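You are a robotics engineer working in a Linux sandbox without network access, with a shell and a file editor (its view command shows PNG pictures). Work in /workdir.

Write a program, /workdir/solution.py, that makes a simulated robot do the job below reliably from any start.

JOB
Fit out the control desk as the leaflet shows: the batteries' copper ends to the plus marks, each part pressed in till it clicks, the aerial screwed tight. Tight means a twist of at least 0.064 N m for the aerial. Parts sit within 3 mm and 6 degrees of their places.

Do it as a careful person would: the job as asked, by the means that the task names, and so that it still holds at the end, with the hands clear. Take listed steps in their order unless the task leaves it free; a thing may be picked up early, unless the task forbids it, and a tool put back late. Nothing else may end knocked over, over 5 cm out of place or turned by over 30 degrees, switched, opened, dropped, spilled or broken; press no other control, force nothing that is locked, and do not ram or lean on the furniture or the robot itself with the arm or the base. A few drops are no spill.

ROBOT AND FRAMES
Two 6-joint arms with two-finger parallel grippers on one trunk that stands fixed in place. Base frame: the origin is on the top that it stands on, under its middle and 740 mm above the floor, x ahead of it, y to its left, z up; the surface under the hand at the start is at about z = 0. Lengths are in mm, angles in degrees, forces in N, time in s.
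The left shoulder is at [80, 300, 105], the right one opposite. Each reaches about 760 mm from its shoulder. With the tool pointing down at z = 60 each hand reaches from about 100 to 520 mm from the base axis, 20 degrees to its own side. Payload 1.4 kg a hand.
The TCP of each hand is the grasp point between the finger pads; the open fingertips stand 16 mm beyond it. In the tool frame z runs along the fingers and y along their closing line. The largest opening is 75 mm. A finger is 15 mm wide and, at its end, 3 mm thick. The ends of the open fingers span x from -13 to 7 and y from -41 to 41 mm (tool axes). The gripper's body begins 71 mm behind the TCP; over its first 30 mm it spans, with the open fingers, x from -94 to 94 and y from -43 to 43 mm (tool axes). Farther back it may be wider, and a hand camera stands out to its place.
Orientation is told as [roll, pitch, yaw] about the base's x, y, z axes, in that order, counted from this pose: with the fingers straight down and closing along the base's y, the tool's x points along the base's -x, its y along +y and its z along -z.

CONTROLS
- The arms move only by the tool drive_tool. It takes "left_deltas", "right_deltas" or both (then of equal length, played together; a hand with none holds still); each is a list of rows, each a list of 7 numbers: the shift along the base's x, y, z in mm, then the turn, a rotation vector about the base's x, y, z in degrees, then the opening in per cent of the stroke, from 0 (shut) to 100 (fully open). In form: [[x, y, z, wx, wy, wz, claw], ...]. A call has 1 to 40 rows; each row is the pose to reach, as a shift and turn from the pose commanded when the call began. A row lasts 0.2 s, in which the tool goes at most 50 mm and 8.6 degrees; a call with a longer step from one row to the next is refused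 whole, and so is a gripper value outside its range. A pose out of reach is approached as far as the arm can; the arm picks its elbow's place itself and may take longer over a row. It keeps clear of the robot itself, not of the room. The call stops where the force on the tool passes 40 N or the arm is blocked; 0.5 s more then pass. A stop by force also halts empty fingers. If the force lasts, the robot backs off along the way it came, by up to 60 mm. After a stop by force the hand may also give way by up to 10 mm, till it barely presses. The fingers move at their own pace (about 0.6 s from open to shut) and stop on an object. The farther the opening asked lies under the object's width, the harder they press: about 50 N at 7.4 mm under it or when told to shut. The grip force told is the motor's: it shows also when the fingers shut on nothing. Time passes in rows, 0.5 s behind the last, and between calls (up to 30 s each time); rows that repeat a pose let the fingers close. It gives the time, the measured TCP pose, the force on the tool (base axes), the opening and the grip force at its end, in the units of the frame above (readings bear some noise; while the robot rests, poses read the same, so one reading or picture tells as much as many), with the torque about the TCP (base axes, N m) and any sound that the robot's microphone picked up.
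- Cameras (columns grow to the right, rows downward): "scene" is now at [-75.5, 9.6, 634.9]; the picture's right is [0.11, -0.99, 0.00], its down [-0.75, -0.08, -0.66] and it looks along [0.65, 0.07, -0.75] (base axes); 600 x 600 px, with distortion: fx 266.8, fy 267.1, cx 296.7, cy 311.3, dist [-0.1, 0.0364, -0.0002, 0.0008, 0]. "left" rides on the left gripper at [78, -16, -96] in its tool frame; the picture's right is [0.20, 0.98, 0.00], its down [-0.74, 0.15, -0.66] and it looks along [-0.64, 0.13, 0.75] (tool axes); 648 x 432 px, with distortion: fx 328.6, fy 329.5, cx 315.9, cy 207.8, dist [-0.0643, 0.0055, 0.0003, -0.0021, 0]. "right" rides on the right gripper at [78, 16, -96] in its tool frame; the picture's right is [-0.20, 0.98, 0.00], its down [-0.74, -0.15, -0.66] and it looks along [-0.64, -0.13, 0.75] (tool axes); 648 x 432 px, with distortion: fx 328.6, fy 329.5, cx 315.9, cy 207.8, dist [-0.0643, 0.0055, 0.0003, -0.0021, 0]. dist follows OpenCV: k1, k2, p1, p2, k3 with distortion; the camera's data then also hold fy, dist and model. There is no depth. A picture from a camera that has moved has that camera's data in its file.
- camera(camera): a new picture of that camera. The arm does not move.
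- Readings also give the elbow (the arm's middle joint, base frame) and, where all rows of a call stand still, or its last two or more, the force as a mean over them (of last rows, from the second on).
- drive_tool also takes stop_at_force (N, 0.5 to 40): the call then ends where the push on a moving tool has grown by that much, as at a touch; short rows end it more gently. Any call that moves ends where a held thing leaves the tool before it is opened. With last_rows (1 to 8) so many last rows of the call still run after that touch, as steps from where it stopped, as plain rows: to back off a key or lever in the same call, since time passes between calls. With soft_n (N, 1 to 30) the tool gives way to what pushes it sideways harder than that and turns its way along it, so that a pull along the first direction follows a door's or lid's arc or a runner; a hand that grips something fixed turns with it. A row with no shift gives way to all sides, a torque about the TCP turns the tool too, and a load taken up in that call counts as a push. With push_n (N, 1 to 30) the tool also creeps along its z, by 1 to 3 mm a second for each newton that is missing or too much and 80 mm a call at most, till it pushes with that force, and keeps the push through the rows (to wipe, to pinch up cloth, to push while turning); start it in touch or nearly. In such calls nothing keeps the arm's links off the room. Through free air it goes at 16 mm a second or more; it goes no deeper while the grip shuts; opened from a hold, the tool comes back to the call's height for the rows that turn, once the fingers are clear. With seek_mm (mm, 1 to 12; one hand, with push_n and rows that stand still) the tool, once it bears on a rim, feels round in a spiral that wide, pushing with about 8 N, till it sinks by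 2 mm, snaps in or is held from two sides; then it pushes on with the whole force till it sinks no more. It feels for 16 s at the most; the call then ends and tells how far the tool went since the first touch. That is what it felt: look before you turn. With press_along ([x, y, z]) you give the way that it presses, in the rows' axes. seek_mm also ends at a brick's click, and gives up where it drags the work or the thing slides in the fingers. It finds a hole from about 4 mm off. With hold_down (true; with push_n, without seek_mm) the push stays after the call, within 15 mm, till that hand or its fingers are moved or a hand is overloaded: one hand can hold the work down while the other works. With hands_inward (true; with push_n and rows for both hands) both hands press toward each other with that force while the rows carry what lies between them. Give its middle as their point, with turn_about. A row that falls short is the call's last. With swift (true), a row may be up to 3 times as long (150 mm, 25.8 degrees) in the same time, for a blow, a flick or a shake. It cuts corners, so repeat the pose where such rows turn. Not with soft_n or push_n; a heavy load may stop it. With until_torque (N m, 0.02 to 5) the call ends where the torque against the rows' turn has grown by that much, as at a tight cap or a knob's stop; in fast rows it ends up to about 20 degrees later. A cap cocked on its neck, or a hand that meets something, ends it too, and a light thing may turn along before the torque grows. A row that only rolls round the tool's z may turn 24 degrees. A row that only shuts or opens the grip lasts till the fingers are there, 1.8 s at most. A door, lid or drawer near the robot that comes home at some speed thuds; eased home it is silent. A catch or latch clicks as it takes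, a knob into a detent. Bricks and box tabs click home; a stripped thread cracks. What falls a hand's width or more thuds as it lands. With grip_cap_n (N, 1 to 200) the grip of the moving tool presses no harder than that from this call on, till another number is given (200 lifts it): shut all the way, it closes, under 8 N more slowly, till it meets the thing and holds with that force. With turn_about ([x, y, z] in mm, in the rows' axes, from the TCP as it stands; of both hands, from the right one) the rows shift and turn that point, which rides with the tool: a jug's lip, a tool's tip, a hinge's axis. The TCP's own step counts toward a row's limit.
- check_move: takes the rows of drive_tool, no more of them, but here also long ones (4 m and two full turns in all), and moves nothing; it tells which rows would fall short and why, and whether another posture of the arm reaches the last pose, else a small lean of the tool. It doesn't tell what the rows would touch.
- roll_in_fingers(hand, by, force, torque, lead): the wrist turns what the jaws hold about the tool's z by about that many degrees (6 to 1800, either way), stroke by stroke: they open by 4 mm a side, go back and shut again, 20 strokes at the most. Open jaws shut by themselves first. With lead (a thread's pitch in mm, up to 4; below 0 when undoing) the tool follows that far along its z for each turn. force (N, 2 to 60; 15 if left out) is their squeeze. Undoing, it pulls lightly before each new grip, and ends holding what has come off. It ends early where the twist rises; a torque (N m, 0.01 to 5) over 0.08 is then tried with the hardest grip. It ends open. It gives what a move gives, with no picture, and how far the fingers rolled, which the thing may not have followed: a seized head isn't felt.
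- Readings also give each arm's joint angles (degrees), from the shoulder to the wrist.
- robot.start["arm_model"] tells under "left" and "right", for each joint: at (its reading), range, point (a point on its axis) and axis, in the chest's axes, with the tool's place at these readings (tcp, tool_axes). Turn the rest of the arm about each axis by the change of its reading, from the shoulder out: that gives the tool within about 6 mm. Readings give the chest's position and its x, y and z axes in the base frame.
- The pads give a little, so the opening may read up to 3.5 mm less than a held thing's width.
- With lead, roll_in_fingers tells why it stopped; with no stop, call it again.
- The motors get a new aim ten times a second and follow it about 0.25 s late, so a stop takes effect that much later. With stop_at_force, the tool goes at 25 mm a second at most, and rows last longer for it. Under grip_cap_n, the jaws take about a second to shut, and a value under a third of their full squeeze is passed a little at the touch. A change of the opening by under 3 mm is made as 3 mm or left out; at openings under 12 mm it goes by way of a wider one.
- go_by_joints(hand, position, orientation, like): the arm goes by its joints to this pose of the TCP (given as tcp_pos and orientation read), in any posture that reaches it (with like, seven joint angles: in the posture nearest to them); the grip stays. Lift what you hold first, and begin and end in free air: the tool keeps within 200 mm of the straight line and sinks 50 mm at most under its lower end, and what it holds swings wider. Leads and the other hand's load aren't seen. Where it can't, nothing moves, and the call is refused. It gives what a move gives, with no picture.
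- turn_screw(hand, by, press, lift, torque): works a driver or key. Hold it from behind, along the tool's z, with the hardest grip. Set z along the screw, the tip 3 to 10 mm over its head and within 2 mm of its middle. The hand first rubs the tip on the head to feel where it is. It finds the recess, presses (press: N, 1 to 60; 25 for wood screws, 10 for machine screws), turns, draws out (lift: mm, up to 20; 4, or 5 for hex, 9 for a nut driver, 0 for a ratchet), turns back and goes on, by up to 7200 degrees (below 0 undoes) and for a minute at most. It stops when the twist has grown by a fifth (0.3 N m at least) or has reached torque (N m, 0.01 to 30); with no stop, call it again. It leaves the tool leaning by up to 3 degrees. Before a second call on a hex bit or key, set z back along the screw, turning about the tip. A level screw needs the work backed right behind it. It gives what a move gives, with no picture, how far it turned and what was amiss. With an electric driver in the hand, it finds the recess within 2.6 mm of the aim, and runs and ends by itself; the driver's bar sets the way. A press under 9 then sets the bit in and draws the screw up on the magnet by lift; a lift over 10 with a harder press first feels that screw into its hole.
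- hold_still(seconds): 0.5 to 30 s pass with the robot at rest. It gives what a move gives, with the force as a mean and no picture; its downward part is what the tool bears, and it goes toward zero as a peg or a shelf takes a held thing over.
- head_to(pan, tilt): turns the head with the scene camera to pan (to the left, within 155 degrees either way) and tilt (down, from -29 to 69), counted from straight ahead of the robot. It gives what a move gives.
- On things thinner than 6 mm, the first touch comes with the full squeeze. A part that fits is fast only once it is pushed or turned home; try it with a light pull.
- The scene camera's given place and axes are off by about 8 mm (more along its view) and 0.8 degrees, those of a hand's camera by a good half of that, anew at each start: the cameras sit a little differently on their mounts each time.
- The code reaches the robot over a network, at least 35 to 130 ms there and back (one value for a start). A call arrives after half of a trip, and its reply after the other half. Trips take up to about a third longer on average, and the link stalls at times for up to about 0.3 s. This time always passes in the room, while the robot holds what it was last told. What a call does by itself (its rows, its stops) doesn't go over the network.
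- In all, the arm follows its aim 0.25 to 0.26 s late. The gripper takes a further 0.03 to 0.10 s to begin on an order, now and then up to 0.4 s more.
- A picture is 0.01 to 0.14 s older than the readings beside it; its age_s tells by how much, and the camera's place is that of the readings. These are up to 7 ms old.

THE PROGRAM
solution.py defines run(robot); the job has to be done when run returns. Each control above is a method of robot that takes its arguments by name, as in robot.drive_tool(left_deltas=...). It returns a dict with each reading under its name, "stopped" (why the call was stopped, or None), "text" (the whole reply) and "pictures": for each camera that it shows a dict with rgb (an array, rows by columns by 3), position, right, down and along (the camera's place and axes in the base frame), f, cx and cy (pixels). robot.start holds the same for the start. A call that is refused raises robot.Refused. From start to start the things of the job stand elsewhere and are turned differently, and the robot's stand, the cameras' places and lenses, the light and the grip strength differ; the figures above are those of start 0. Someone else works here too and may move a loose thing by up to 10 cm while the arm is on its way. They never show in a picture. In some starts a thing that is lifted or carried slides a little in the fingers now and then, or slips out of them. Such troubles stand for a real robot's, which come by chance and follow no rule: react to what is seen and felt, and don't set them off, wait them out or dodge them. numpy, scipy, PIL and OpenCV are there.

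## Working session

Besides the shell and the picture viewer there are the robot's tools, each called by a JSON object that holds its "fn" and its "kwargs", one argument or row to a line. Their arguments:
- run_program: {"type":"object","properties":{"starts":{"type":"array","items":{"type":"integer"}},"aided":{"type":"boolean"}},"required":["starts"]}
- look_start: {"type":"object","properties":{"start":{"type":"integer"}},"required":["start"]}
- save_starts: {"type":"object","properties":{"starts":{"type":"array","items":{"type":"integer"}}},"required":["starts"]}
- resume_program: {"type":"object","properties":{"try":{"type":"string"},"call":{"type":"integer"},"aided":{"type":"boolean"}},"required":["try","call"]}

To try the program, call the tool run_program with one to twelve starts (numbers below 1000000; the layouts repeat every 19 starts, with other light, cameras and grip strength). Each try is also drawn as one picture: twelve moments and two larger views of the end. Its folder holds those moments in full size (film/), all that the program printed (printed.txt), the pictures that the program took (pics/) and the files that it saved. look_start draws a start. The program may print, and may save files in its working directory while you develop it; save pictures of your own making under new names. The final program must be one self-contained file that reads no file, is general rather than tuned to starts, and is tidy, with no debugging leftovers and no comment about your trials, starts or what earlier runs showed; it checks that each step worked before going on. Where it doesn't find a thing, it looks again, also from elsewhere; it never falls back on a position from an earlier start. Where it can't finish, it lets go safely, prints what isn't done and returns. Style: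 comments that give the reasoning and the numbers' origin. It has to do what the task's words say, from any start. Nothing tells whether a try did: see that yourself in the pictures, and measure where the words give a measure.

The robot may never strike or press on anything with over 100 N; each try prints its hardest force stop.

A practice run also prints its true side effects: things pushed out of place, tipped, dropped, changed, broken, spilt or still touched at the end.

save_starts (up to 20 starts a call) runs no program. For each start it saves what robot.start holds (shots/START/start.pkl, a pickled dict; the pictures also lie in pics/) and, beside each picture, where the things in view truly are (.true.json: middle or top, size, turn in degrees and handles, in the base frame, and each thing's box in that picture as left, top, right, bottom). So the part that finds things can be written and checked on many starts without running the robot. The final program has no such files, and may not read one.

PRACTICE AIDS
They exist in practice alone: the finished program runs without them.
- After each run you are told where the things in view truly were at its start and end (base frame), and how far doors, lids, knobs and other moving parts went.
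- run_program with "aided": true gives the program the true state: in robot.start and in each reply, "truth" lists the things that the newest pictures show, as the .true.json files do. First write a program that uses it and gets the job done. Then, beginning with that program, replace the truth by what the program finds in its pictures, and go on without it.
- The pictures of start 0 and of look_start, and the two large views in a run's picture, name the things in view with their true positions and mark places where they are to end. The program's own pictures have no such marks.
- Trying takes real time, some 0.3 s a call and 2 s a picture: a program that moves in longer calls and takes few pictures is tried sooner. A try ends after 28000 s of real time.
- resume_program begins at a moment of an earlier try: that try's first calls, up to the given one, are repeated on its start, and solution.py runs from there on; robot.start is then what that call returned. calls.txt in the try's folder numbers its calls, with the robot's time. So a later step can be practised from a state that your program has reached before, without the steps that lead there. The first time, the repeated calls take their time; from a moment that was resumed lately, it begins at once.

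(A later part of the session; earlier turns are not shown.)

```bash
cd /workdir && ls -la . src dev runs && wc -l src/*.py dev/*.py
```

```text
.:
total 48
drwxr-xr-x  9 agent agent 4096 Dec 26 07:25 .
drwxr-xr-x 22 root  root  4096 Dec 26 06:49 ..
drwxr-xr-x  2 agent agent 4096 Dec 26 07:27 dev
drwxr-xr-x  2 agent agent 4096 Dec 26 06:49 pics
drwxr-xr-x 10 agent agent 4096 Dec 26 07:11 runs
drwxr-xr-x 21 agent agent 4096 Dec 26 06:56 shots
-rw-r--r--  1 agent agent 5979 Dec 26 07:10 solution.py
drwxr-xr-x  2 agent agent 4096 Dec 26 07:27 src
drwxr-xr-x  3 agent agent 4096 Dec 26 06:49 start0
drwxr-xr-x  2 agent agent 4096 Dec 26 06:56 v

dev:
total 160
drwxr-xr-x 2 agent agent  4096 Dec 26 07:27 .
drwxr-xr-x 9 agent agent  4096 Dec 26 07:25 ..
-rw-r--r-- 1 agent agent  1094 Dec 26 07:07 C0.pkl
-rw-r--r-- 1 agent agent  2783 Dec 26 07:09 C1.pkl
-rw-r--r-- 1 agent agent  2998 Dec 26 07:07 ba0.py
-rw-r--r-- 1 agent agent  4796 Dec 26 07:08 ba1.py
-rw-r--r-- 1 agent agent  4381 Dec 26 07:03 base0.py
-rw-r--r-- 1 agent agent   594 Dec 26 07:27 build.py
-rw-r--r-- 1 agent agent  1365 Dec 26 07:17 fg.py
-rw-r--r-- 1 agent agent  4178 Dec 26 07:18 fg2.py
-rw-r--r-- 1 agent agent 43256 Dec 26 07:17 kc.pkl
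-rw-r--r-- 1 agent agent   871 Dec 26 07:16 kc.py
-rw-r--r-- 1 agent agent   772 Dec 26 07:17 kc2.py
-rw-r--r-- 1 agent agent  1292 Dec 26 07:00 kin0.py
-rw-r--r-- 1 agent agent 29551 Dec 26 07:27 lib.py
-rw-r--r-- 1 agent agent   274 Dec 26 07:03 mock.py
-rw-r--r-- 1 agent agent   655 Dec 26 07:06 mont.py
-rw-r--r-- 1 agent agent   204 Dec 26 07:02 t1.py
-rw-r--r-- 1 agent agent   382 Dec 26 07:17 t2.py
-rw-r--r-- 1 agent agent   599 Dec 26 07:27 t3.py

runs:
total 40
drwxr-xr-x 10 agent agent 4096 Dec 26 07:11 .
drwxr-xr-x  9 agent agent 4096 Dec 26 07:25 ..
drwxr-xr-x  3 agent agent 4096 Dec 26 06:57 002_start1
drwxr-xr-x  4 agent agent 4096 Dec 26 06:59 003_start12
drwxr-xr-x  4 agent agent 4096 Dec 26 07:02 004_start12
drwxr-xr-x  4 agent agent 4096 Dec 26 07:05 005_start12
drwxr-xr-x  4 agent agent 4096 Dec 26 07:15 006_start10
drwxr-xr-x  4 agent agent 4096 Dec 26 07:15 006_start18
drwxr-xr-x  4 agent agent 4096 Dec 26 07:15 006_start25
drwxr-xr-x  4 agent agent 4096 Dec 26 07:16 006_start6

src:
total 52
drwxr-xr-x 2 agent agent 4096 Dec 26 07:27 .
drwxr-xr-x 9 agent agent 4096 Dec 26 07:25 ..
-rw-r--r-- 1 agent agent 5448 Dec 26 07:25 10_geometry.py
-rw-r--r-- 1 agent agent 4187 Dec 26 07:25 20_shapes.py
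-rw-r--r-- 1 agent agent  604 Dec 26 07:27 25_colours.py
-rw-r--r-- 1 agent agent 9064 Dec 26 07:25 30_vision.py
-rw-r--r-- 1 agent agent 3720 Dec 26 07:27 40_hand.py
-rw-r--r-- 1 agent agent 6528 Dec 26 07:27 45_desk.py
  154 src/10_geometry.py
   90 src/20_shapes.py
   16 src/25_colours.py
  172 src/30_vision.py
   77 src/40_hand.py
  136 src/45_desk.py
   44 dev/ba0.py
   82 dev/ba1.py
   89 dev/base0.py
   11 dev/build.py
   19 dev/fg.py
   70 dev/fg2.py
   18 dev/kc.py
   19 dev/kc2.py
   27 dev/kin0.py
  645 dev/lib.py
    6 dev/mock.py
   12 dev/mont.py
    4 dev/t1.py
    7 dev/t2.py
    9 dev/t3.py
 1707 total
```

```bash
cd /workdir && cat src/10_geometry.py src/20_shapes.py src/25_colours.py src/30_vision.py
```

```text
import itertools
from functools import cached_property

import cv2
import numpy as np
from scipy.spatial import ConvexHull
from scipy.spatial.transform import Rotation

cv2.setNumThreads(1)

# ---------------------------------------------------------------------------
# Poses (4 x 4 matrices, mm and degrees; most helpers take stacks of them)
# ---------------------------------------------------------------------------

UP = np.array([0.0, 0.0, 1.0])


def shift(x=0.0, y=0.0, z=0.0):
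    x, y, z = np.broadcast_arrays(x, y, z)
    pose = np.tile(np.eye(4), x.shape + (1, 1))
    pose[..., :3, 3] = np.stack([x, y, z], -1)
    return pose


def _turn(angle, i, j):
    angle = np.radians(np.asarray(angle, float))
    pose = np.tile(np.eye(4), angle.shape + (1, 1))
    pose[..., i, i] = pose[..., j, j] = np.cos(angle)
    pose[..., j, i] = np.sin(angle)
    pose[..., i, j] = -np.sin(angle)
    return pose


def rot_x(angle):
    return _turn(angle, 1, 2)


def rot_y(angle):
    return _turn(angle, 2, 0)


def rot_z(angle):
    return _turn(angle, 0, 1)


def inverse(pose):
    out = np.zeros_like(pose)
    out[..., :3, :3] = np.swapaxes(pose[..., :3, :3], -1, -2)
    out[..., :3, 3] = -np.einsum("...ij,...j->...i", out[..., :3, :3], pose[..., :3, 3])
    out[..., 3, 3] = 1.0
    return out


def apply(pose, points):
    """Points (n, 3) carried by a pose, or by each pose of a stack."""
    return np.asarray(points, float) @ np.swapaxes(pose[..., :3, :3], -1, -2) + pose[..., None, :3, 3]


def nudged(pose, step):
    """The pose shifted by step[:3] and turned about its own origin by the rotation vector step[3:]."""
    out = pose.copy()
    out[:3, :3] = Rotation.from_rotvec(step[3:], degrees=True).as_matrix() @ pose[:3, :3]
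    out[:3, 3] += step[:3]
    return out


def gap(start, end):
    """The step that nudges start onto end."""
    turn = Rotation.from_matrix(end[:3, :3] @ start[:3, :3].T).as_rotvec(degrees=True)
    return np.r_[end[:3, 3] - start[:3, 3], turn]


def apart(a, b):
    """Distance and angle between two poses."""
    step = gap(a, b)
    return norm(step[:3]), norm(step[3:])


def norm(vectors):
    return np.linalg.norm(vectors, axis=-1)


def unit(vectors):
    return vectors / (norm(vectors)[..., None] + 1e-12)


def heading(vector):
    return np.degrees(np.arctan2(vector[1], vector[0]))


def angle_between(a, b):
    return np.degrees(np.arccos(np.clip(np.sum(unit(a) * unit(b), -1), -1, 1)))


def grid(*axes):
    """All combinations of the given values, one array an axis."""
    return [a.ravel() for a in np.meshgrid(*axes, indexing="ij")]


# ---------------------------------------------------------------------------
# Arm kinematics. The lengths are those of robot.start["arm_model"]. The joints
# are counted alike for both arms: base yaw, shoulder, elbow, wrist pitch, wrist
# yaw, roll, with all but the elbow at zero when the tool points straight ahead.
# ---------------------------------------------------------------------------

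SIDE = {"left": 1, "right": -1}
BASE = {hand: np.array([60.0, 300.0 * side, 0.0]) for hand, side in SIDE.items()}
SHOULDER = (20.0, 105.0)
UPPER_ARM = 264.0
FOREARM = (245.0, 60.0)
WRIST = 74.0
TOOL_OFFSET = (44.0, 0.0, 166.3)  # the TCP lies 44 mm beside the roll axis
JOINT_MIN = np.array([-148.0, -88.0, 2.0, -88.0, -88.0, -118.0])
JOINT_MAX = np.array([148.0, 118.0, 175.0, 88.0, 88.0, 118.0])
TOOL_DOWN = rot_y(180)  # the tool's axes at orientation [0, 0, 0]


def link_frames(hand, q):
    """Frames at the shoulder, the elbow, the two wrist joints and the TCP."""
    q = np.moveaxis(np.asarray(q, float), -1, 0)
    shoulder = shift(*BASE[hand]) @ rot_z(q[0]) @ shift(SHOULDER[0], 0, SHOULDER[1]) @ rot_y(q[1])
    elbow = shoulder @ shift(z=UPPER_ARM) @ rot_y(q[2] - 90)
    pitch = elbow @ shift(FOREARM[0], 0, FOREARM[1]) @ rot_y(q[3])
    yaw = pitch @ shift(WRIST) @ rot_z(q[4])
    return shoulder, elbow, pitch, yaw, yaw @ rot_x(q[5]) @ rot_y(90) @ shift(*TOOL_OFFSET)


def forward(hand, q):
    return link_frames(hand, q)[-1]


def solve(hand, pose):
    """Joint angles (elbow up) for a tool pose; NaN where the arm is too short."""
    wrist = pose[..., :3, 3] - pose[..., :3, :3] @ TOOL_OFFSET - BASE[hand]
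    swing = np.degrees(np.arctan2(wrist[..., 1], wrist[..., 0]))
    local = rot_z(-swing) @ pose @ rot_y(-90)
    yaw = np.degrees(np.arcsin(np.clip(local[..., 1, 0], -1, 1)))
    pitch = np.degrees(np.arctan2(-local[..., 2, 0], local[..., 0, 0]))
    rest = rot_z(-yaw) @ rot_y(-pitch) @ local
    roll = np.degrees(np.arctan2(rest[..., 2, 1], rest[..., 1, 1]))
    out = norm(wrist[..., :2]) - WRIST * np.cos(np.radians(pitch)) - SHOULDER[0]
    high = wrist[..., 2] + WRIST * np.sin(np.radians(pitch)) - SHOULDER[1]
    span = np.hypot(out, high)
    cosine = (UPPER_ARM**2 + span**2 - np.hypot(*FOREARM) ** 2) / (2 * UPPER_ARM * span)
    lean = np.pi / 2 - np.arctan2(high, out) - np.arccos(np.where(abs(cosine) <= 1, cosine, np.nan))
    slope = np.degrees(np.arctan2(FOREARM[1], FOREARM[0])
                       - np.arctan2(high - UPPER_ARM * np.cos(lean), out - UPPER_ARM * np.sin(lean)))
    lean = np.degrees(lean)
    return np.stack([swing, lean, slope - lean + 90, pitch - slope, yaw, roll], -1)


def joint_room(q):
    """Degrees left to the nearest joint stop; negative where the pose can't be reached."""
    return np.nan_to_num(np.minimum(q - JOINT_MIN, JOINT_MAX - q).min(-1), nan=-99.0)


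# ---------------------------------------------------------------------------
# Shapes: everything that is looked for is a union of convex, one-coloured solids
# ---------------------------------------------------------------------------


class Solid:
    """The convex hull of some corners, with points sampled along its edges."""

    def __init__(self, corners, colour, spacing=2.0):
        self.corners, self.colour = np.array(corners, float), colour
        hull = ConvexHull(self.corners)
        self.planes = np.unique(hull.equations.round(5), axis=0)
        samples = []
        for face, neighbours in enumerate(hull.neighbors):
            for opposite, other in enumerate(neighbours):
                normals = hull.equations[[face, other], :3]
                if other > face and normals[0] @ normals[1] < 0.9999:
                    a, b = self.corners[np.delete(hull.simplices[face], opposite)]
                    count = max(1, round(norm(b - a) / spacing))
                    samples += [(a + (b - a) * (k + 0.5) / count, unit(b - a), *normals) for k in range(count)]
        self.samples = np.array(samples)  # point, direction, the two faces' normals

    def crossing(self, origins, directions, skin):
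        """Where each ray enters and leaves the solid, grown by skin (enters > leaves: a miss)."""
        height = origins @ self.planes[:, :3].T + self.planes[:, 3] - skin
        rate = directions @ self.planes[:, :3].T
        at = -height / np.where(abs(rate) < 1e-9, 1e-9, rate)
        inward = rate <= -1e-9
        return np.where(inward, at, -np.inf).max(1), np.where(inward, np.inf, at).min(1)


def block(x, y, z, colour):
    return Solid(list(itertools.product(x, y, z)), colour)


def lathed(profile, colour, centre=(0.0, 0.0), sides=24):
    """A convex solid turned about a vertical axis from (height, radius) pairs."""
    angles = np.arange(sides) * 2 * np.pi / sides
    return Solid([(centre[0] + r * np.cos(a), centre[1] + r * np.sin(a), z) for z, r in profile for a in angles], colour)


def hidden_by(solids, pose, points, eye, skin):
    """Which points the solids hide from the eye."""
    back = inverse(pose)
    points, eye = apply(back, points), apply(back, [eye])
    hidden = np.zeros(len(points), bool)
    for solid in solids:
        enters, leaves = solid.crossing(points, eye - points, skin)
        hidden |= (enters < leaves) & (leaves > 0) & (enters < 1)
    return hidden


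class Edges:
    """Edge points of a model, in its own frame, as seen from one place.

    outward points from the side that has the named colour to the side that hasn't.
    """

    def __init__(self, points, along, outward, colours):
        self.points, self.along, self.outward = points, along, outward
        self.colours = np.broadcast_to(colours, len(points))

    def __getitem__(self, chosen):
        return Edges(self.points[chosen], self.along[chosen], self.outward[chosen], self.colours[chosen])

    @staticmethod
    def joined(parts):
        return Edges(*[np.concatenate([getattr(p, name) for p in parts])
                       for name in ("points", "along", "outward", "colours")])

    @staticmethod
    def line(a, b, outward, colour, spacing, margin=0.0):
        a, b = np.array(a, float), np.array(b, float)
        a, b = a + unit(b - a) * margin, b - unit(b - a) * margin
        count = max(1, round(norm(b - a) / spacing))
        points = a + np.outer((np.arange(count) + 0.5) / count, b - a)
        return Edges(points, np.tile(unit(b - a), (count, 1)), np.tile(np.array(outward, float), (count, 1)), colour)

    @staticmethod
    def rectangle(centre, half, colour, spacing, margin=1.5):
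        corners = np.array(centre) + np.array([[-1, -1, 0], [1, -1, 0], [1, 1, 0], [-1, 1, 0]]) * [*half, 0]
        return Edges.joined([Edges.line(a, b, np.cross(unit(b - a), UP), colour, spacing, margin)
                             for a, b in zip(corners, np.roll(corners, -1, 0))])

    @staticmethod
    def circle(centre, radius, colour, count):
        outward = rot_z(np.arange(count) * 360 / count)[:, :3, 0]
        return Edges(np.array(centre) + radius * outward, np.cross(UP, outward), outward, colour)


# ---------------------------------------------------------------------------
# Colours
# ---------------------------------------------------------------------------


def likeness(rgb, colour):
    """0..1: how much white-balanced pixels look like one of the things' colours."""
    red, green, blue = np.moveaxis(np.log(rgb + 0.03), -1, 0)
    warm, cool = red - green, blue - green
    if colour == "red":
        return ramp(warm, 0.3, 0.6) * ramp(cool, -0.6, -0.3)
    if colour == "pale":
        return ramp(abs(blue - red), 0.35, 0.2) * ramp(rgb.mean(-1), 0.45, 0.6)
    raise KeyError(colour)


# ---------------------------------------------------------------------------
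# Pictures, and fitting a model's edges to them
# ---------------------------------------------------------------------------


class View:
    """One picture with its lens, the camera's best known pose and what is known to block it."""

    def __init__(self, picture, pose=None, balance=(1.0, 1.0, 1.0)):
        self.picture = picture
        self.told = np.eye(4)
        self.told[:3] = np.array([picture[k] for k in ("right", "down", "along", "position")]).T
        self.told[:3, :3] = Rotation.from_matrix(self.told[:3, :3]).as_matrix()
        self.pose = self.told if pose is None else pose
        self.balance = np.array(balance, np.float32)
        self.size = np.array(picture["rgb"].shape[1::-1])
        self.focal = np.array([picture["f"], picture.get("fy", picture["f"])])
        self.centre = np.array([picture["cx"], picture["cy"]])
        self.distortion = np.array(picture.get("dist", np.zeros(5)), float)
        self.blocked = np.zeros(self.size[::-1], np.uint8)  # pixels covered by the hand
        self.blockers = []  # (solids, pose) of other things in the way

    @property
    def eye(self):
        return self.pose[:3, 3]

    @cached_property
    def rgb(self):
        """White-balanced, slightly smoothed against grain, and scaled so that the picture's light parts are 1."""
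        rgb = cv2.GaussianBlur(self.picture["rgb"].astype(np.float32), (0, 0), 0.7) * self.balance
        return rgb / np.float32(np.percentile(rgb[::8, ::8].max(2), 80))

    def project(self, points):
        local = (points - self.eye) @ self.pose[:3, :3]
        depth = np.maximum(local[..., 2], 1.0)
        x, y = local[..., 0] / depth, local[..., 1] / depth
        k1, k2, p1, p2, k3 = self.distortion
        r = np.minimum(x * x + y * y, 3.0)  # the polynomial only holds a little way past the corners
        radial = 1 + r * (k1 + r * (k2 + r * k3))
        return np.stack([x * radial + 2 * p1 * x * y + p2 * (r + 2 * x * x),
                         y * radial + 2 * p2 * x * y + p1 * (r + 2 * y * y)], -1) * self.focal + self.centre

    def rays(self, pixels):
        lens = np.array([[self.focal[0], 0, self.centre[0]], [0, self.focal[1], self.centre[1]], [0, 0, 1]])
        flat = cv2.undistortPoints(np.array(pixels, float).reshape(-1, 1, 2), lens, self.distortion)[:, 0]
        return unit(np.c_[flat, np.ones(len(flat))] @ self.pose[:3, :3].T)

    def on_plane(self, pixels, z):
        """Where the pixels' rays meet the level plane at height z."""
        rays = self.rays(pixels)
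        return self.eye + rays * ((z - self.eye[2]) / np.minimum(rays[:, 2], -1e-3))[:, None]

    def lookup(self, image, pixels):
        """The image's values at the nearest pixels."""
        index = np.clip(pixels + 0.5, 0, self.size - 1).astype(np.intp)
        return image[index[..., 1], index[..., 0]]

    def shows(self, pixels):
        """Which pixels lie in the picture and aren't covered by the hand."""
        return ((pixels > 3) & (pixels < self.size - 4)).all(-1) & (self.lookup(self.blocked, pixels) == 0)

    def cover(self, solids, pose, margin):
        """Marks the solids' outline, grown by margin pixels, as blocked."""
        mask = np.zeros_like(self.blocked)
        for solid in solids:
            outline = self.project(apply(pose, np.r_[solid.corners, solid.samples[::4, 0]]))
            cv2.fillConvexPoly(mask, cv2.convexHull(np.clip(outline, -2000, 2000).round().astype(np.int32)), 1)
        self.blocked |= cv2.dilate(mask, np.ones((2 * margin + 1,) * 2, np.uint8))

    def edges_of(self, model, pose):
        """The model's edges that should show here: world points, pixels, outward normals and colours."""
        edges = model.edges(apply(inverse(pose), [self.eye])[0])
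        points = apply(pose, edges.points)
        pixels = self.project(points)
        along = self.project(apply(pose, edges.points + 0.1 * edges.along)) - pixels
        outward = self.project(apply(pose, edges.points + 0.1 * edges.outward)) - pixels
        normals = unit(along[:, ::-1] * [1, -1])
        normals *= np.where(np.sum(normals * outward, 1) < 0, -1, 1)[:, None]
        shown = self.shows(pixels)
        for solids, where in self.blockers:
            shown[shown] = ~hidden_by(solids, where, points[shown], self.eye, 1.0)
        return points[shown], pixels[shown], normals[shown], edges.colours[shown]

    def nearest_edges(self, pixels, normals, colours, reach):
        """Along each normal, the offset in pixels to the likeliest edge within reach, and how clear it is."""
        offsets = np.arange(-reach - 2.0, reach + 2.01, 0.5)
        line = pixels[:, None] + normals[:, None] * offsets[:, None]
        sideways = (normals[:, ::-1] * [1, -1])[:, None]
        profile = sum(cv2.remap(self.rgb, (line + k * sideways).astype(np.float32), None, cv2.INTER_LINEAR,
                                borderMode=cv2.BORDER_REPLICATE) for k in (-1.2, 0, 1.2)) / 3
        change = norm(profile[:, 5:-3] - profile[:, 3:-5])
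        contrast = change / np.sqrt(profile[:, 4:-4].mean(2) + 0.05)
        offsets, rank = offsets[4:-4], np.sqrt(contrast)
        for colour in set(colours):
            chosen = colours == colour
            rank[chosen] *= edge_likeness(profile[chosen, :-8], profile[chosen, 8:], colour)
        peak = (change[:, 1:-1] >= change[:, :-2]) & (change[:, 1:-1] >= change[:, 2:])
        best = 1 + np.argmax(rank[:, 1:-1] * peak * np.exp(-0.7 * (offsets[1:-1] / reach) ** 2), 1)
        row = np.arange(len(best))
        a, b, c = change[row, best - 1], change[row, best], change[row, best + 1]
        found = offsets[best] + np.clip(0.25 * (a - c) / np.minimum(a - 2 * b + c, -1e-6), -0.25, 0.25)
        clear = ramp(rank[row, best], 0.10, 0.20) * peak[row, best - 1]
        return found, clear * self.shows(pixels + normals * found[:, None])


def ramp(value, zero, one):
    return np.clip((value - zero) / (one - zero), 0, 1)


def edge_likeness(inside, outside, colour):
    """How well the colours on the two sides of an edge suit the rim of a thing of this colour."""
    if colour == "any":
        return 1.0
    if colour == "darker":
        return 0.3 + 0.7 * (outside.sum(-1) > inside.sum(-1))
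    own, other = likeness(inside, colour), likeness(outside, colour)
    return 0.3 + 0.7 * ramp(own - other, 0.0, 0.5)


class Fit:
    """A fitted pose, the share and the number of its edge points that were found, and its certainty."""

    def __init__(self, pose, share=0.0, count=0.0, information=None):
        self.pose, self.share, self.count, self.information = pose, share, count, information


EDGE_NOISE = 0.8  # px; more than the scatter, as neighbouring edge points err alike


def fit(model, pose, views, spread, reaches=(6, 3, 2), prior=None):
    """Moves the model until its edges lie on the pictures' edges (robust Gauss-Newton).

    spread: how far the pose may stray from the prior (the starting pose if left out), either
    six standard deviations (shift, turn; base axes) or an information matrix.
    """
    prior = pose if prior is None else prior
    trust = np.diag(1.0 / np.square(spread)) if np.ndim(spread) == 1 else spread
    result = Fit(pose)
    for reach in reaches:
        slopes, misses, weights = [], [], []
        for view in views:
            points, pixels, normals, colours = view.edges_of(model, pose)
            if len(points) == 0:
                continue
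            found, clear = view.nearest_edges(pixels, normals, colours, reach)
            slope = np.stack([np.sum((view.project(points + 0.1 * axis) - pixels) * normals, 1) / 0.1
                              for axis in np.eye(3)], 1)
            slopes.append(np.c_[slope, np.radians(np.cross(points - pose[:3, 3], slope))])
            misses.append(found)
            weights.append(clear)
        if not slopes:
            return Fit(pose)
        slopes, misses, clear = np.concatenate(slopes), np.concatenate(misses), np.concatenate(weights)
        step, pull = np.zeros(6), trust @ gap(pose, prior)
        for scale in np.array([1.0, 0.6, 0.4, 0.25, 0.25]) * reach:
            weights = clear / (1 + ((misses - slopes @ step) / scale) ** 2) ** 2 / EDGE_NOISE**2
            information = slopes.T @ (slopes * weights[:, None])
            step = np.linalg.solve(information + trust, slopes.T @ (weights * misses) + pull)
        pose = nudged(pose, step)
        count = np.sum(clear * ramp(abs(misses - slopes @ step), 1.2, 0.6))
        result = Fit(pose, count / len(clear), count, information)
    return result


def edge_scores(view, pixels, normals, blur):
    """For stacks of edge pixels: how strongly the picture has edges there that run the same way."""
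    grey = cv2.GaussianBlur(np.sqrt(view.rgb.mean(2)), (0, 0), blur)
    slope = np.dstack([cv2.Sobel(grey, -1, 1, 0), cv2.Sobel(grey, -1, 0, 1)])
    slope /= norm(slope)[..., None] + 0.08 / blur
    return (np.sum(view.lookup(slope, pixels) * normals, -1) ** 2 * view.shows(pixels)).sum(-1)
```

```bash
cd /workdir && cat src/40_hand.py src/45_desk.py dev/build.py dev/base0.py dev/mont.py
```

```text
# ---------------------------------------------------------------------------
# The hand as its own camera sees it (tool frame; the right hand is the left's mirror image)
# ---------------------------------------------------------------------------

OPEN = 75.0
TIP = 16.0  # the fingertips lie this far beyond the TCP
FRONT = 6.4  # x of the fingers' flat side, which faces the camera

# A finger's outline as (x, distance from its pad, z), triangulated from pictures at several openings.
FINGER_OUTER = [(FRONT, 2.7, TIP), (FRONT, 7.6, -11.9), (FRONT, 23.7, -50.4)]
FINGER_BACK = [(-4.2, 0.0, TIP), (-19.4, 0.0, -1.7), (-68.3, 3.6, -55.0)]


def nominal_mount(hand):
    """The hand camera's pose in the tool frame, as the robot reports it."""
    side = SIDE[hand]
    mount = shift(78.2, -16.3 * side, -96.5)
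    axes = [[0.2029 * side, 0.9792, 0.0], [-0.7386, 0.153 * side, -0.6568], [-0.6428, 0.1331 * side, 0.7544]]
    mount[:3, :3] = Rotation.from_matrix(np.transpose(axes)).as_matrix()
    return mount


def finger_points(points, side, width):
    return (np.array(points, float) + [0, width / 2, 0]) * [1, side, 1]


class FingerOutline:
    """The open fingers' outline: it tells how the camera really sits on its mount."""

    def __init__(self, hand, width):
        lines = []
        for side in (-1, 1):
            outer, back = finger_points(FINGER_OUTER, side, width), finger_points(FINGER_BACK, side, width)
            for a, b, outward, part in ((outer[0], outer[1], [0, side, 0], 0.8), (outer[1], outer[2], [0, side, 0], 0.85),
                                        (back[0], back[1], [-1, 0, 1], 0.9), (back[1], back[2], [-1, 0, 1], 0.6)):
                lines.append(Edges.line(a + 0.12 * (b - a), a + part * (b - a), outward, "darker", 2.0))
            tip = finger_points([(FRONT, 0, TIP)], side, width)[0]
            if side == SIDE[hand]:  # only the finger farther from the camera shows its tip's end
                lines.append(Edges.line(tip, back[0], [0, 0, 1], "darker", 1.2, 2.0))
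        self.outline = Edges.joined(lines)

    def edges(self, eye):
        return self.outline


FINGER_SOLIDS = {
    side: [Solid(finger_points(corners, side, 0.0), "dark", 8.0) for corners in (
        [(FRONT, 0, TIP), (FRONT, 0, -12), *FINGER_OUTER[:2], *FINGER_BACK[:2], (-4.2, 2.7, TIP), (-28, 0, -12), (-28, 7.6, -12)],
        [(FRONT, 0, -12), (-28, 0, -12), (-28, 7.6, -12), *FINGER_OUTER[1:], (FRONT, 0, -70), (FRONT, 26, -62),
         (FRONT, 26, -70), (-70, 0, -55), (-70, 24, -55)])]
    for side in (-1, 1)}
HAND_RAIL = [block((-40, 7), (-66, 66), (-72, -59), "dark")]


def cover_hand(view, tool, width):
    for side, solids in FINGER_SOLIDS.items():
        view.cover(solids, tool @ shift(y=side * width / 2), 3)
    view.cover(HAND_RAIL, tool, 3)


def find_mount(hand, pictures):
    """The camera's true pose on the hand, from pictures with open fingers.

    Averaging them blurs the backgrounds away and leaves the fingers sharp.
    """
    view = View(dict(pictures[0], rgb=np.mean([p["rgb"] for p in pictures], 0)), nominal_mount(hand))
    model = FingerOutline(hand, OPEN)
    # Mounts are off by some 4 mm (more along the view) and 0.5 degrees.
    across, along = np.arange(-12, 12.1, 1.2), np.arange(-18, 18.1, 3.0)
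    steps = np.stack(grid(across, across, along), 1) @ view.pose[:3, :3].T
    points, _, normals, _ = view.edges_of(model, np.eye(4))
    scores = edge_scores(view, view.project(points + steps[:, None]), normals, 2.0)
    fits = [fit(model, shift(*steps[k]), [view], [8, 8, 8, 0.2, 0.2, 0.2], (5, 3, 2, 2)) for k in np.argsort(-scores)[:6]]
    best = max(fits, key=lambda f: f.share)
    return inverse(best.pose) @ view.pose, best.share


# ---------------------------------------------------------------------------
# The control desk. Its frame: the middle of its top face, x toward KEY and PITCH,
# y toward the row of sockets. Sizes were measured from hand-camera pictures.
# ---------------------------------------------------------------------------

BOARD_TOP = 9.0
DESK_HEIGHT = 34.0
DESK_TOP = BOARD_TOP + DESK_HEIGHT
DESK_HALF = (117.0, 67.0)
BAY, BAY_HALF, BAY_FLOOR = (0.0, -18.0), (59.0, 39.0), -22.0
CRADLES = [(x, y) for y in (-1.0, -35.0) for x in (-28.0, 28.0)]
STICK_POCKETS = [(-89.0, -18.0), (89.0, -18.0)]
AERIAL_STUD, RADIO_POCKET, TRIM_SHAFT, KEY_HOLE = (-88.0, 44.0), (-32.0, 44.0), (32.0, 44.0), (88.0, 44.0)
DESK_BODY = [block((-117, 117), (-67, 67), (-DESK_HEIGHT, -0.5), "pale")]


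class DeskOutline:
    """The desk's rims and printed marks."""

    def __init__(self):
        self.bay_covered = False
        self.top = Edges.joined(
            [Edges.rectangle((*centre, 0), (16, 16), "darker", 3.0) for centre in STICK_POCKETS]
            + [Edges.rectangle((*RADIO_POCKET, 0), (22, 11), "darker", 3.0),
               Edges.circle((*KEY_HOLE, 0), 9.3, "red", 24),
               Edges.rectangle((0, 0, 0), DESK_HALF, "any", 6.0, 7.0)])
        self.bay = Edges.rectangle((*BAY, 0), BAY_HALF, "darker", 4.0)
        self.marks = Edges.joined([Edges.rectangle((*centre, -21.7), (22.9, 5.86), "darker", 4.0) for centre in CRADLES])

    def edges(self, eye):
        if self.bay_covered:
            return self.top
        points = self.marks.points
        at_rim = points + (eye - points) * (-points[:, 2] / (eye[2] - points[:, 2]))[:, None]
        return Edges.joined([self.top, self.bay, self.marks[(abs(at_rim[:, :2] - BAY) < np.array(BAY_HALF) - 1).all(1)]])


def desk_pose(x, y, yaw):
    return shift(x, y, DESK_TOP) @ rot_z(yaw)


def desk_from_above(view):
    """The desk's rough (x, y, yaw) in a wide picture: its pale top with the bay, matched on a plan view."""
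    step = 4.0
    xs, ys = np.arange(0, 600, step), np.arange(-440, 440, step)
    x, y = grid(xs, ys)
    pixels = view.project(np.c_[x, y, np.full(len(x), DESK_TOP)])
    plan = (likeness(view.lookup(view.rgb, pixels), "pale") * view.shows(pixels)).reshape(len(xs), -1).astype(np.float32)
    reach = np.arange(-37, 38) * step
    around = np.c_[(*grid(reach, reach), np.zeros(len(reach) ** 2))]
    best = []
    for yaw in np.arange(-180, 180, 4.0):
        local = apply(rot_z(-yaw), around)[:, :2]
        beyond = (abs(local) - DESK_HALF).max(1)
        top = (beyond < 0) & (abs(local - BAY) > BAY_HALF).any(1)
        template = np.where(top, 1.0, np.where(beyond < 0, -0.2, -0.7 * (beyond < 16)))
        match = cv2.matchTemplate(plan, template.reshape(len(reach), -1).astype(np.float32), cv2.TM_CCORR)
        i, j = np.unravel_index(match.argmax(), match.shape)
        best.append((match[i, j] / top.sum(), xs[i + 37], ys[j + 37], yaw))
    score, x, y, yaw = max(best)
    # The outline looks the same turned by half a turn; the rims inside tell the two apart.
    fits = [fit(DeskOutline(), desk_pose(x, y, yaw + flip), [view], [10, 10, 0.1, 0.1, 0.1, 4], (3, 2, 1.5)) for flip in (0, 180)]
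    pose = max(fits, key=lambda f: f.count).pose
    return np.array([pose[0, 3], pose[1, 3], heading(pose[:2, 0])]), score


def search_desk(model, view, pose, span, turn):
    """Fits the desk in a hand's picture where it may be off by span mm and turn degrees."""
    points, _, normals, _ = view.edges_of(model, pose)
    points, normals = points[::2] - pose[:3, 3], normals[::2]
    across = np.arange(-span, span + 0.1, 3.0)
    shifts = np.stack(grid(across, across, [-8.0, 0.0, 8.0]), 1)
    starts = []
    for yaw in np.arange(-turn, turn + 0.1, 2.5):
        scores = edge_scores(view, view.project(apply(rot_z(yaw), points) + pose[:3, 3] + shifts[:, None]), normals, 2.5)
        starts += [(scores[k], np.r_[shifts[k], 0, 0, yaw]) for k in np.argsort(-scores)[:3]]
    starts.sort(key=lambda s: -s[0])
    return max((fit(model, nudged(pose, step), [view], [10, 10, 10, 4, 4, 4], (10, 7, 4, 3, 2)) for _, step in starts[:6]),
               key=lambda f: f.count)


class Calibration:
    """A Kalman filter for where the hands truly are, fed by their views of the desk.

    The tool's true pose differs from the read one mainly by a steady offset of each joint,
    plus a small shift of the arm's base. The desk's (x, y, yaw) is estimated along with them.
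    """

    SLOTS = {"left": slice(0, 9), "right": slice(9, 18)}
    DESK = slice(18, 21)

    def __init__(self):
        self.state = np.zeros(21)
        self.cover = np.diag(np.square([1, 1, 1, 2.5, 2.5, 2.5, 4, 4, 2] * 2 + [1, 1, 1]))

    @property
    def desk(self):
        return desk_pose(*self.state[self.DESK])

    def doubt_desk(self, mm, degrees, guess=None):
        if guess is not None:
            self.state[self.DESK] = guess
        self.cover[self.DESK, self.DESK] += np.diag(np.square([mm, mm, degrees]))

    def tool(self, hand, q, state=None):
        """The true tool pose at the read joint angles q."""
        own = (self.state if state is None else state)[self.SLOTS[hand]]
        return shift(*own[6:]) @ forward(hand, q + own[:6])

    def joints(self, hand, tool):
        """The joint angles that are read when the tool truly is at this pose."""
        own = self.state[self.SLOTS[hand]]
        return solve(hand, shift(*-own[6:]) @ tool) - own[:6]

    def learn(self, hand, q, seen):
        """Takes in the desk as fitted in a picture that was placed by the present calibration."""
        tool = self.tool(hand, q)

        def miss(state):
            return gap(tool @ inverse(self.tool(hand, q, state)) @ desk_pose(*state[self.DESK]), seen.pose)

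        # Steady offsets explain the readings to about 0.6 mm and 0.15 degrees.
        noise = np.linalg.inv(seen.information + 1e-3 * np.eye(6)) + np.diag(np.square([0.7] * 3 + [0.17] * 3))
        state = self.state
        for _ in range(2):
            now = miss(state)
            slope = np.stack([(now - miss(state + 0.01 * e)) / 0.01 for e in np.eye(21)], 1)
            expected = slope @ self.cover @ slope.T + noise
            innovation = now + slope @ (state - self.state)
            gain = self.cover @ slope.T @ np.linalg.inv(expected)
            state = self.state + gain @ innovation
        surprise = innovation @ np.linalg.solve(expected, innovation)
        self.state, self.cover = state, self.cover - gain @ slope @ self.cover
        return surprise
"""build.py [--final] [extra files]: concatenates src/*.py (+ extras) into solution.py; without args writes dev/lib.py only"""
import sys,glob,re
args=sys.argv[1:]
final='--final' in args
src=''.join(open(f).read() for f in sorted(glob.glob('/workdir/src/*.py')))
open('/workdir/dev/lib.py','w').write(src)
if final:
    src=''.join(l for l in src.splitlines(True) if '#DEV' not in l)
    open('/workdir/solution.py','w').write(src)
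elif args:
    open('/workdir/solution.py','w').write(src+'\n\n'+open('/workdir/dev/devtools.py').read()+''.join('\n\n'+open(f).read() for f in args if f!='-'))
import numpy as np, pickle, time, cv2
from scipy.spatial.transform import Rotation as Rot
np.set_printoptions(precision=1,suppress=True,linewidth=200)
R0=np.diag([-1.,1,-1])
def ori2R(o): return Rot.from_euler('xyz',o,degrees=True).as_matrix()@R0
def R2ori(R): return Rot.from_matrix(R@R0).as_euler('xyz',degrees=True)
def rv(v): return Rot.from_rotvec(v,degrees=True).as_matrix()
def lg(R): return Rot.from_matrix(R).as_rotvec(degrees=True)
def Rx(a): return rv([a,0,0])
def Ry(a): return rv([0,a,0])
def Rz(a): return rv([0,0,a])
RH=np.array([[0,0,1.],[0,1,0],[-1,0,0]])
BASE={'left':np.array([60.,300,0]),'right':np.array([60.,-300,0])}
LO=np.array([-148,-88,2,-88,-88,-118.]);HI=np.array([148,118,175,88,88,118.])
def fk(h,q):
    A=Rz(q[0]); S=BASE[h]+A@[20,0,105]
    A=A@Ry(q[1]); E=S+A@[0,0,264]
    A=A@Ry(q[2]-90); P=E+A@[245,0,60]
    A=A@Ry(q[3]); W=P+A@[74,0,0]
    R=A@Rz(q[4])@Rx(q[5])@RH
    return W+R@[44,0,166.3],R
def ik(h,p,R):
    W=p-R@[44,0,166.3]-BASE[h]
    q1=np.degrees(np.arctan2(W[1],W[0])); Rl=Rz(-q1)@R@RH.T
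    z=Rl[:,0]; yaw=np.degrees(np.arcsin(z[1])); pit=np.degrees(np.arctan2(-z[2],z[0]))
    M=(Ry(pit)@Rz(yaw)).T@Rl; roll=np.degrees(np.arctan2(M[2,1],M[1,1]))
    r=np.hypot(W[0],W[1])-74*np.cos(np.radians(pit))-20; zz=W[2]+74*np.sin(np.radians(pit))-105
    L1=264;L2=np.hypot(245,60);d=np.hypot(r,zz)
    c=(L1*L1+d*d-L2*L2)/(2*L1*d)
    if abs(c)>1: return None
    q2=90-np.degrees(np.arctan2(zz,r)+np.arccos(c))
    e=np.array([r-264*np.sin(np.radians(q2)),zz-264*np.cos(np.radians(q2))])
    fa=np.degrees(np.arctan2(60,245)-np.arctan2(e[1],e[0]))
    return np.array([q1,q2,fa-q2+90,pit-fa,yaw,roll])
def ok(q,m=2): return q is not None and (q>LO+m).all() and (q<HI-m).all()
def rq(h,j):
    s=-1 if h=='left' else 1
    return np.array([s*j[0],j[1],j[3],j[4],-s*(j[5]-90),s*j[6]])
CAM={'left':np.array([78,-16,-96.]),'right':np.array([78,16,-96.])}
def tool(yaw,tilt=0,side=0): return Rz(yaw)@Ry(-tilt)@Rx(side)@R0
class X:
    def __init__(s,robot,verbose=True):
        s.r=robot; s.last=robot.start; s.log=[('start',{},robot.start)]; s.verbose=verbose
        s.cmd={h:s.meas(h) for h in BASE}
        s.claw={'left':100,'right':100}
    def meas(s,h): return np.array(s.last[h+'_tcp_pos']),ori2R(s.last[h+'_orientation'])
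    def call(s,name,**k):
        t=time.time()
        r=getattr(s.r,name)(**k)
        if 'time' in r: s.last=r
        s.log.append((name,k,r))
        print('>>',len(s.log)-1,name,{a:(b if 'deltas' not in a else (len(b),np.round(b[-1],1).tolist())) for a,b in k.items()},round(time.time()-t,2))
        h=k.get('hand') or ('left' if 'left_deltas' in k else 'right')
        if name!='camera':
            print('   ',r['time'],*[r[h+'_'+a] for a in('tcp_pos','orientation','wrist_force','moment','gripper_width','grip_force')])
            for l in r['text'].split('\n'):
                if not l.startswith(('left_','right_','time','chest','head','left joints','right joints')): print('    !',l)
        return r
    def rows(s,h,poses,**k):
        p0,Ra=s.cmd[h]
        rows=[[float(x) for x in [*(p-p0),*lg(R@Ra.T),s.claw[h]]] for p,R in poses]
        r=s.call('drive_tool',**{h+'_deltas':rows},**k)
        s.cmd[h]=poses[-1]
        if r['stopped'] or 'out of reach' in r['text']: s.cmd[h]=s.meas(h)
        return r
    def go(s,h,p,R,claw=None,step=35,joint=False,hold=1,**k):
        p=np.array(p,float)
        p0,Ra=s.cmd[h]
        if claw is not None: s.claw[h]=claw
        d=p-p0; w=lg(R@Ra.T)
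        n=int(max(1,np.ceil(np.linalg.norm(d)/step),np.ceil(np.linalg.norm(w)/7)))
        if joint:
            qa,qb=ik(h,p0,Ra),ik(h,p,R)
            assert ok(qb,0),qb
            while True:
                poses=[fk(h,qa+(qb-qa)*i/n) for i in range(n+1)]
                if all(np.linalg.norm(a[0]-b[0])<step+5 and np.linalg.norm(lg(a[1]@b[1].T))<8 for a,b in zip(poses,poses[1:])): break
                n+=1
            poses=poses[1:]
        else: poses=[(p0+d*(i+1)/n,rv(w*(i+1)/n)@Ra) for i in range(n)]
        for a in poses:
            q=ik(h,*a)
            if not ok(q,0): print('    my ik: out',q)
        poses+=[poses[-1]]*hold
        while len(poses)>40:
            s.rows(h,poses[:30],**k); poses=poses[30:]
        return s.rows(h,poses,**k)
    def pic(s,c): return s.call('camera',camera=c)['pictures'][c]
    def save(s): pickle.dump(s.log,open('log.pkl','wb'))
import sys,cv2,numpy as np,glob,os
# mont.py out cols scale rot files...
out,cols,sc,rot=sys.argv[1],int(sys.argv[2]),float(sys.argv[3]),int(sys.argv[4])
ims=[]
for f in sys.argv[5:]:
    im=cv2.imread(f)
    if rot and im.shape[0]!=im.shape[1]: im=im[::-1,::-1].copy()
    if im.shape[0]==im.shape[1]: im=cv2.resize(im,(648,648))[150:582]
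    im=cv2.resize(im,None,fx=sc,fy=sc,interpolation=cv2.INTER_CUBIC if sc>1 else cv2.INTER_AREA)
    cv2.putText(im,os.path.basename(f)[:-4],(4,16),0,0.55,(0,255,255),2); ims.append(im)
while len(ims)%cols: ims.append(ims[0]*0)
cv2.imwrite(out,np.vstack([np.hstack(ims[i:i+cols]) for i in range(0,len(ims),cols)]))
```

```bash
cd /workdir && ls runs/005_start12/pics | grep png | tr '\n' ' ' && python3 dev/mont.py v/a.png 3 0.8 1 $(ls runs/005_start12/pics/*.png | head -15)
```

```text
000_left.png 000_right.png 000_scene.png 003_left.png 006_left.png 008_left.png 010_left.png 012_left.png 015_left.png 017_left.png 019_left.png 021_left.png 024_left.png 026_left.png 028_left.png 031_left.png 033_left.png 036_left.png 038_left.png 041_left.png 043_left.png 045_left.png 048_left.png 050_left.png 053_left.png 057_right.png 059_right.png 061_right.png 064_right.png 066_right.png 070_right.png 072_right.png 074_right.png 
```

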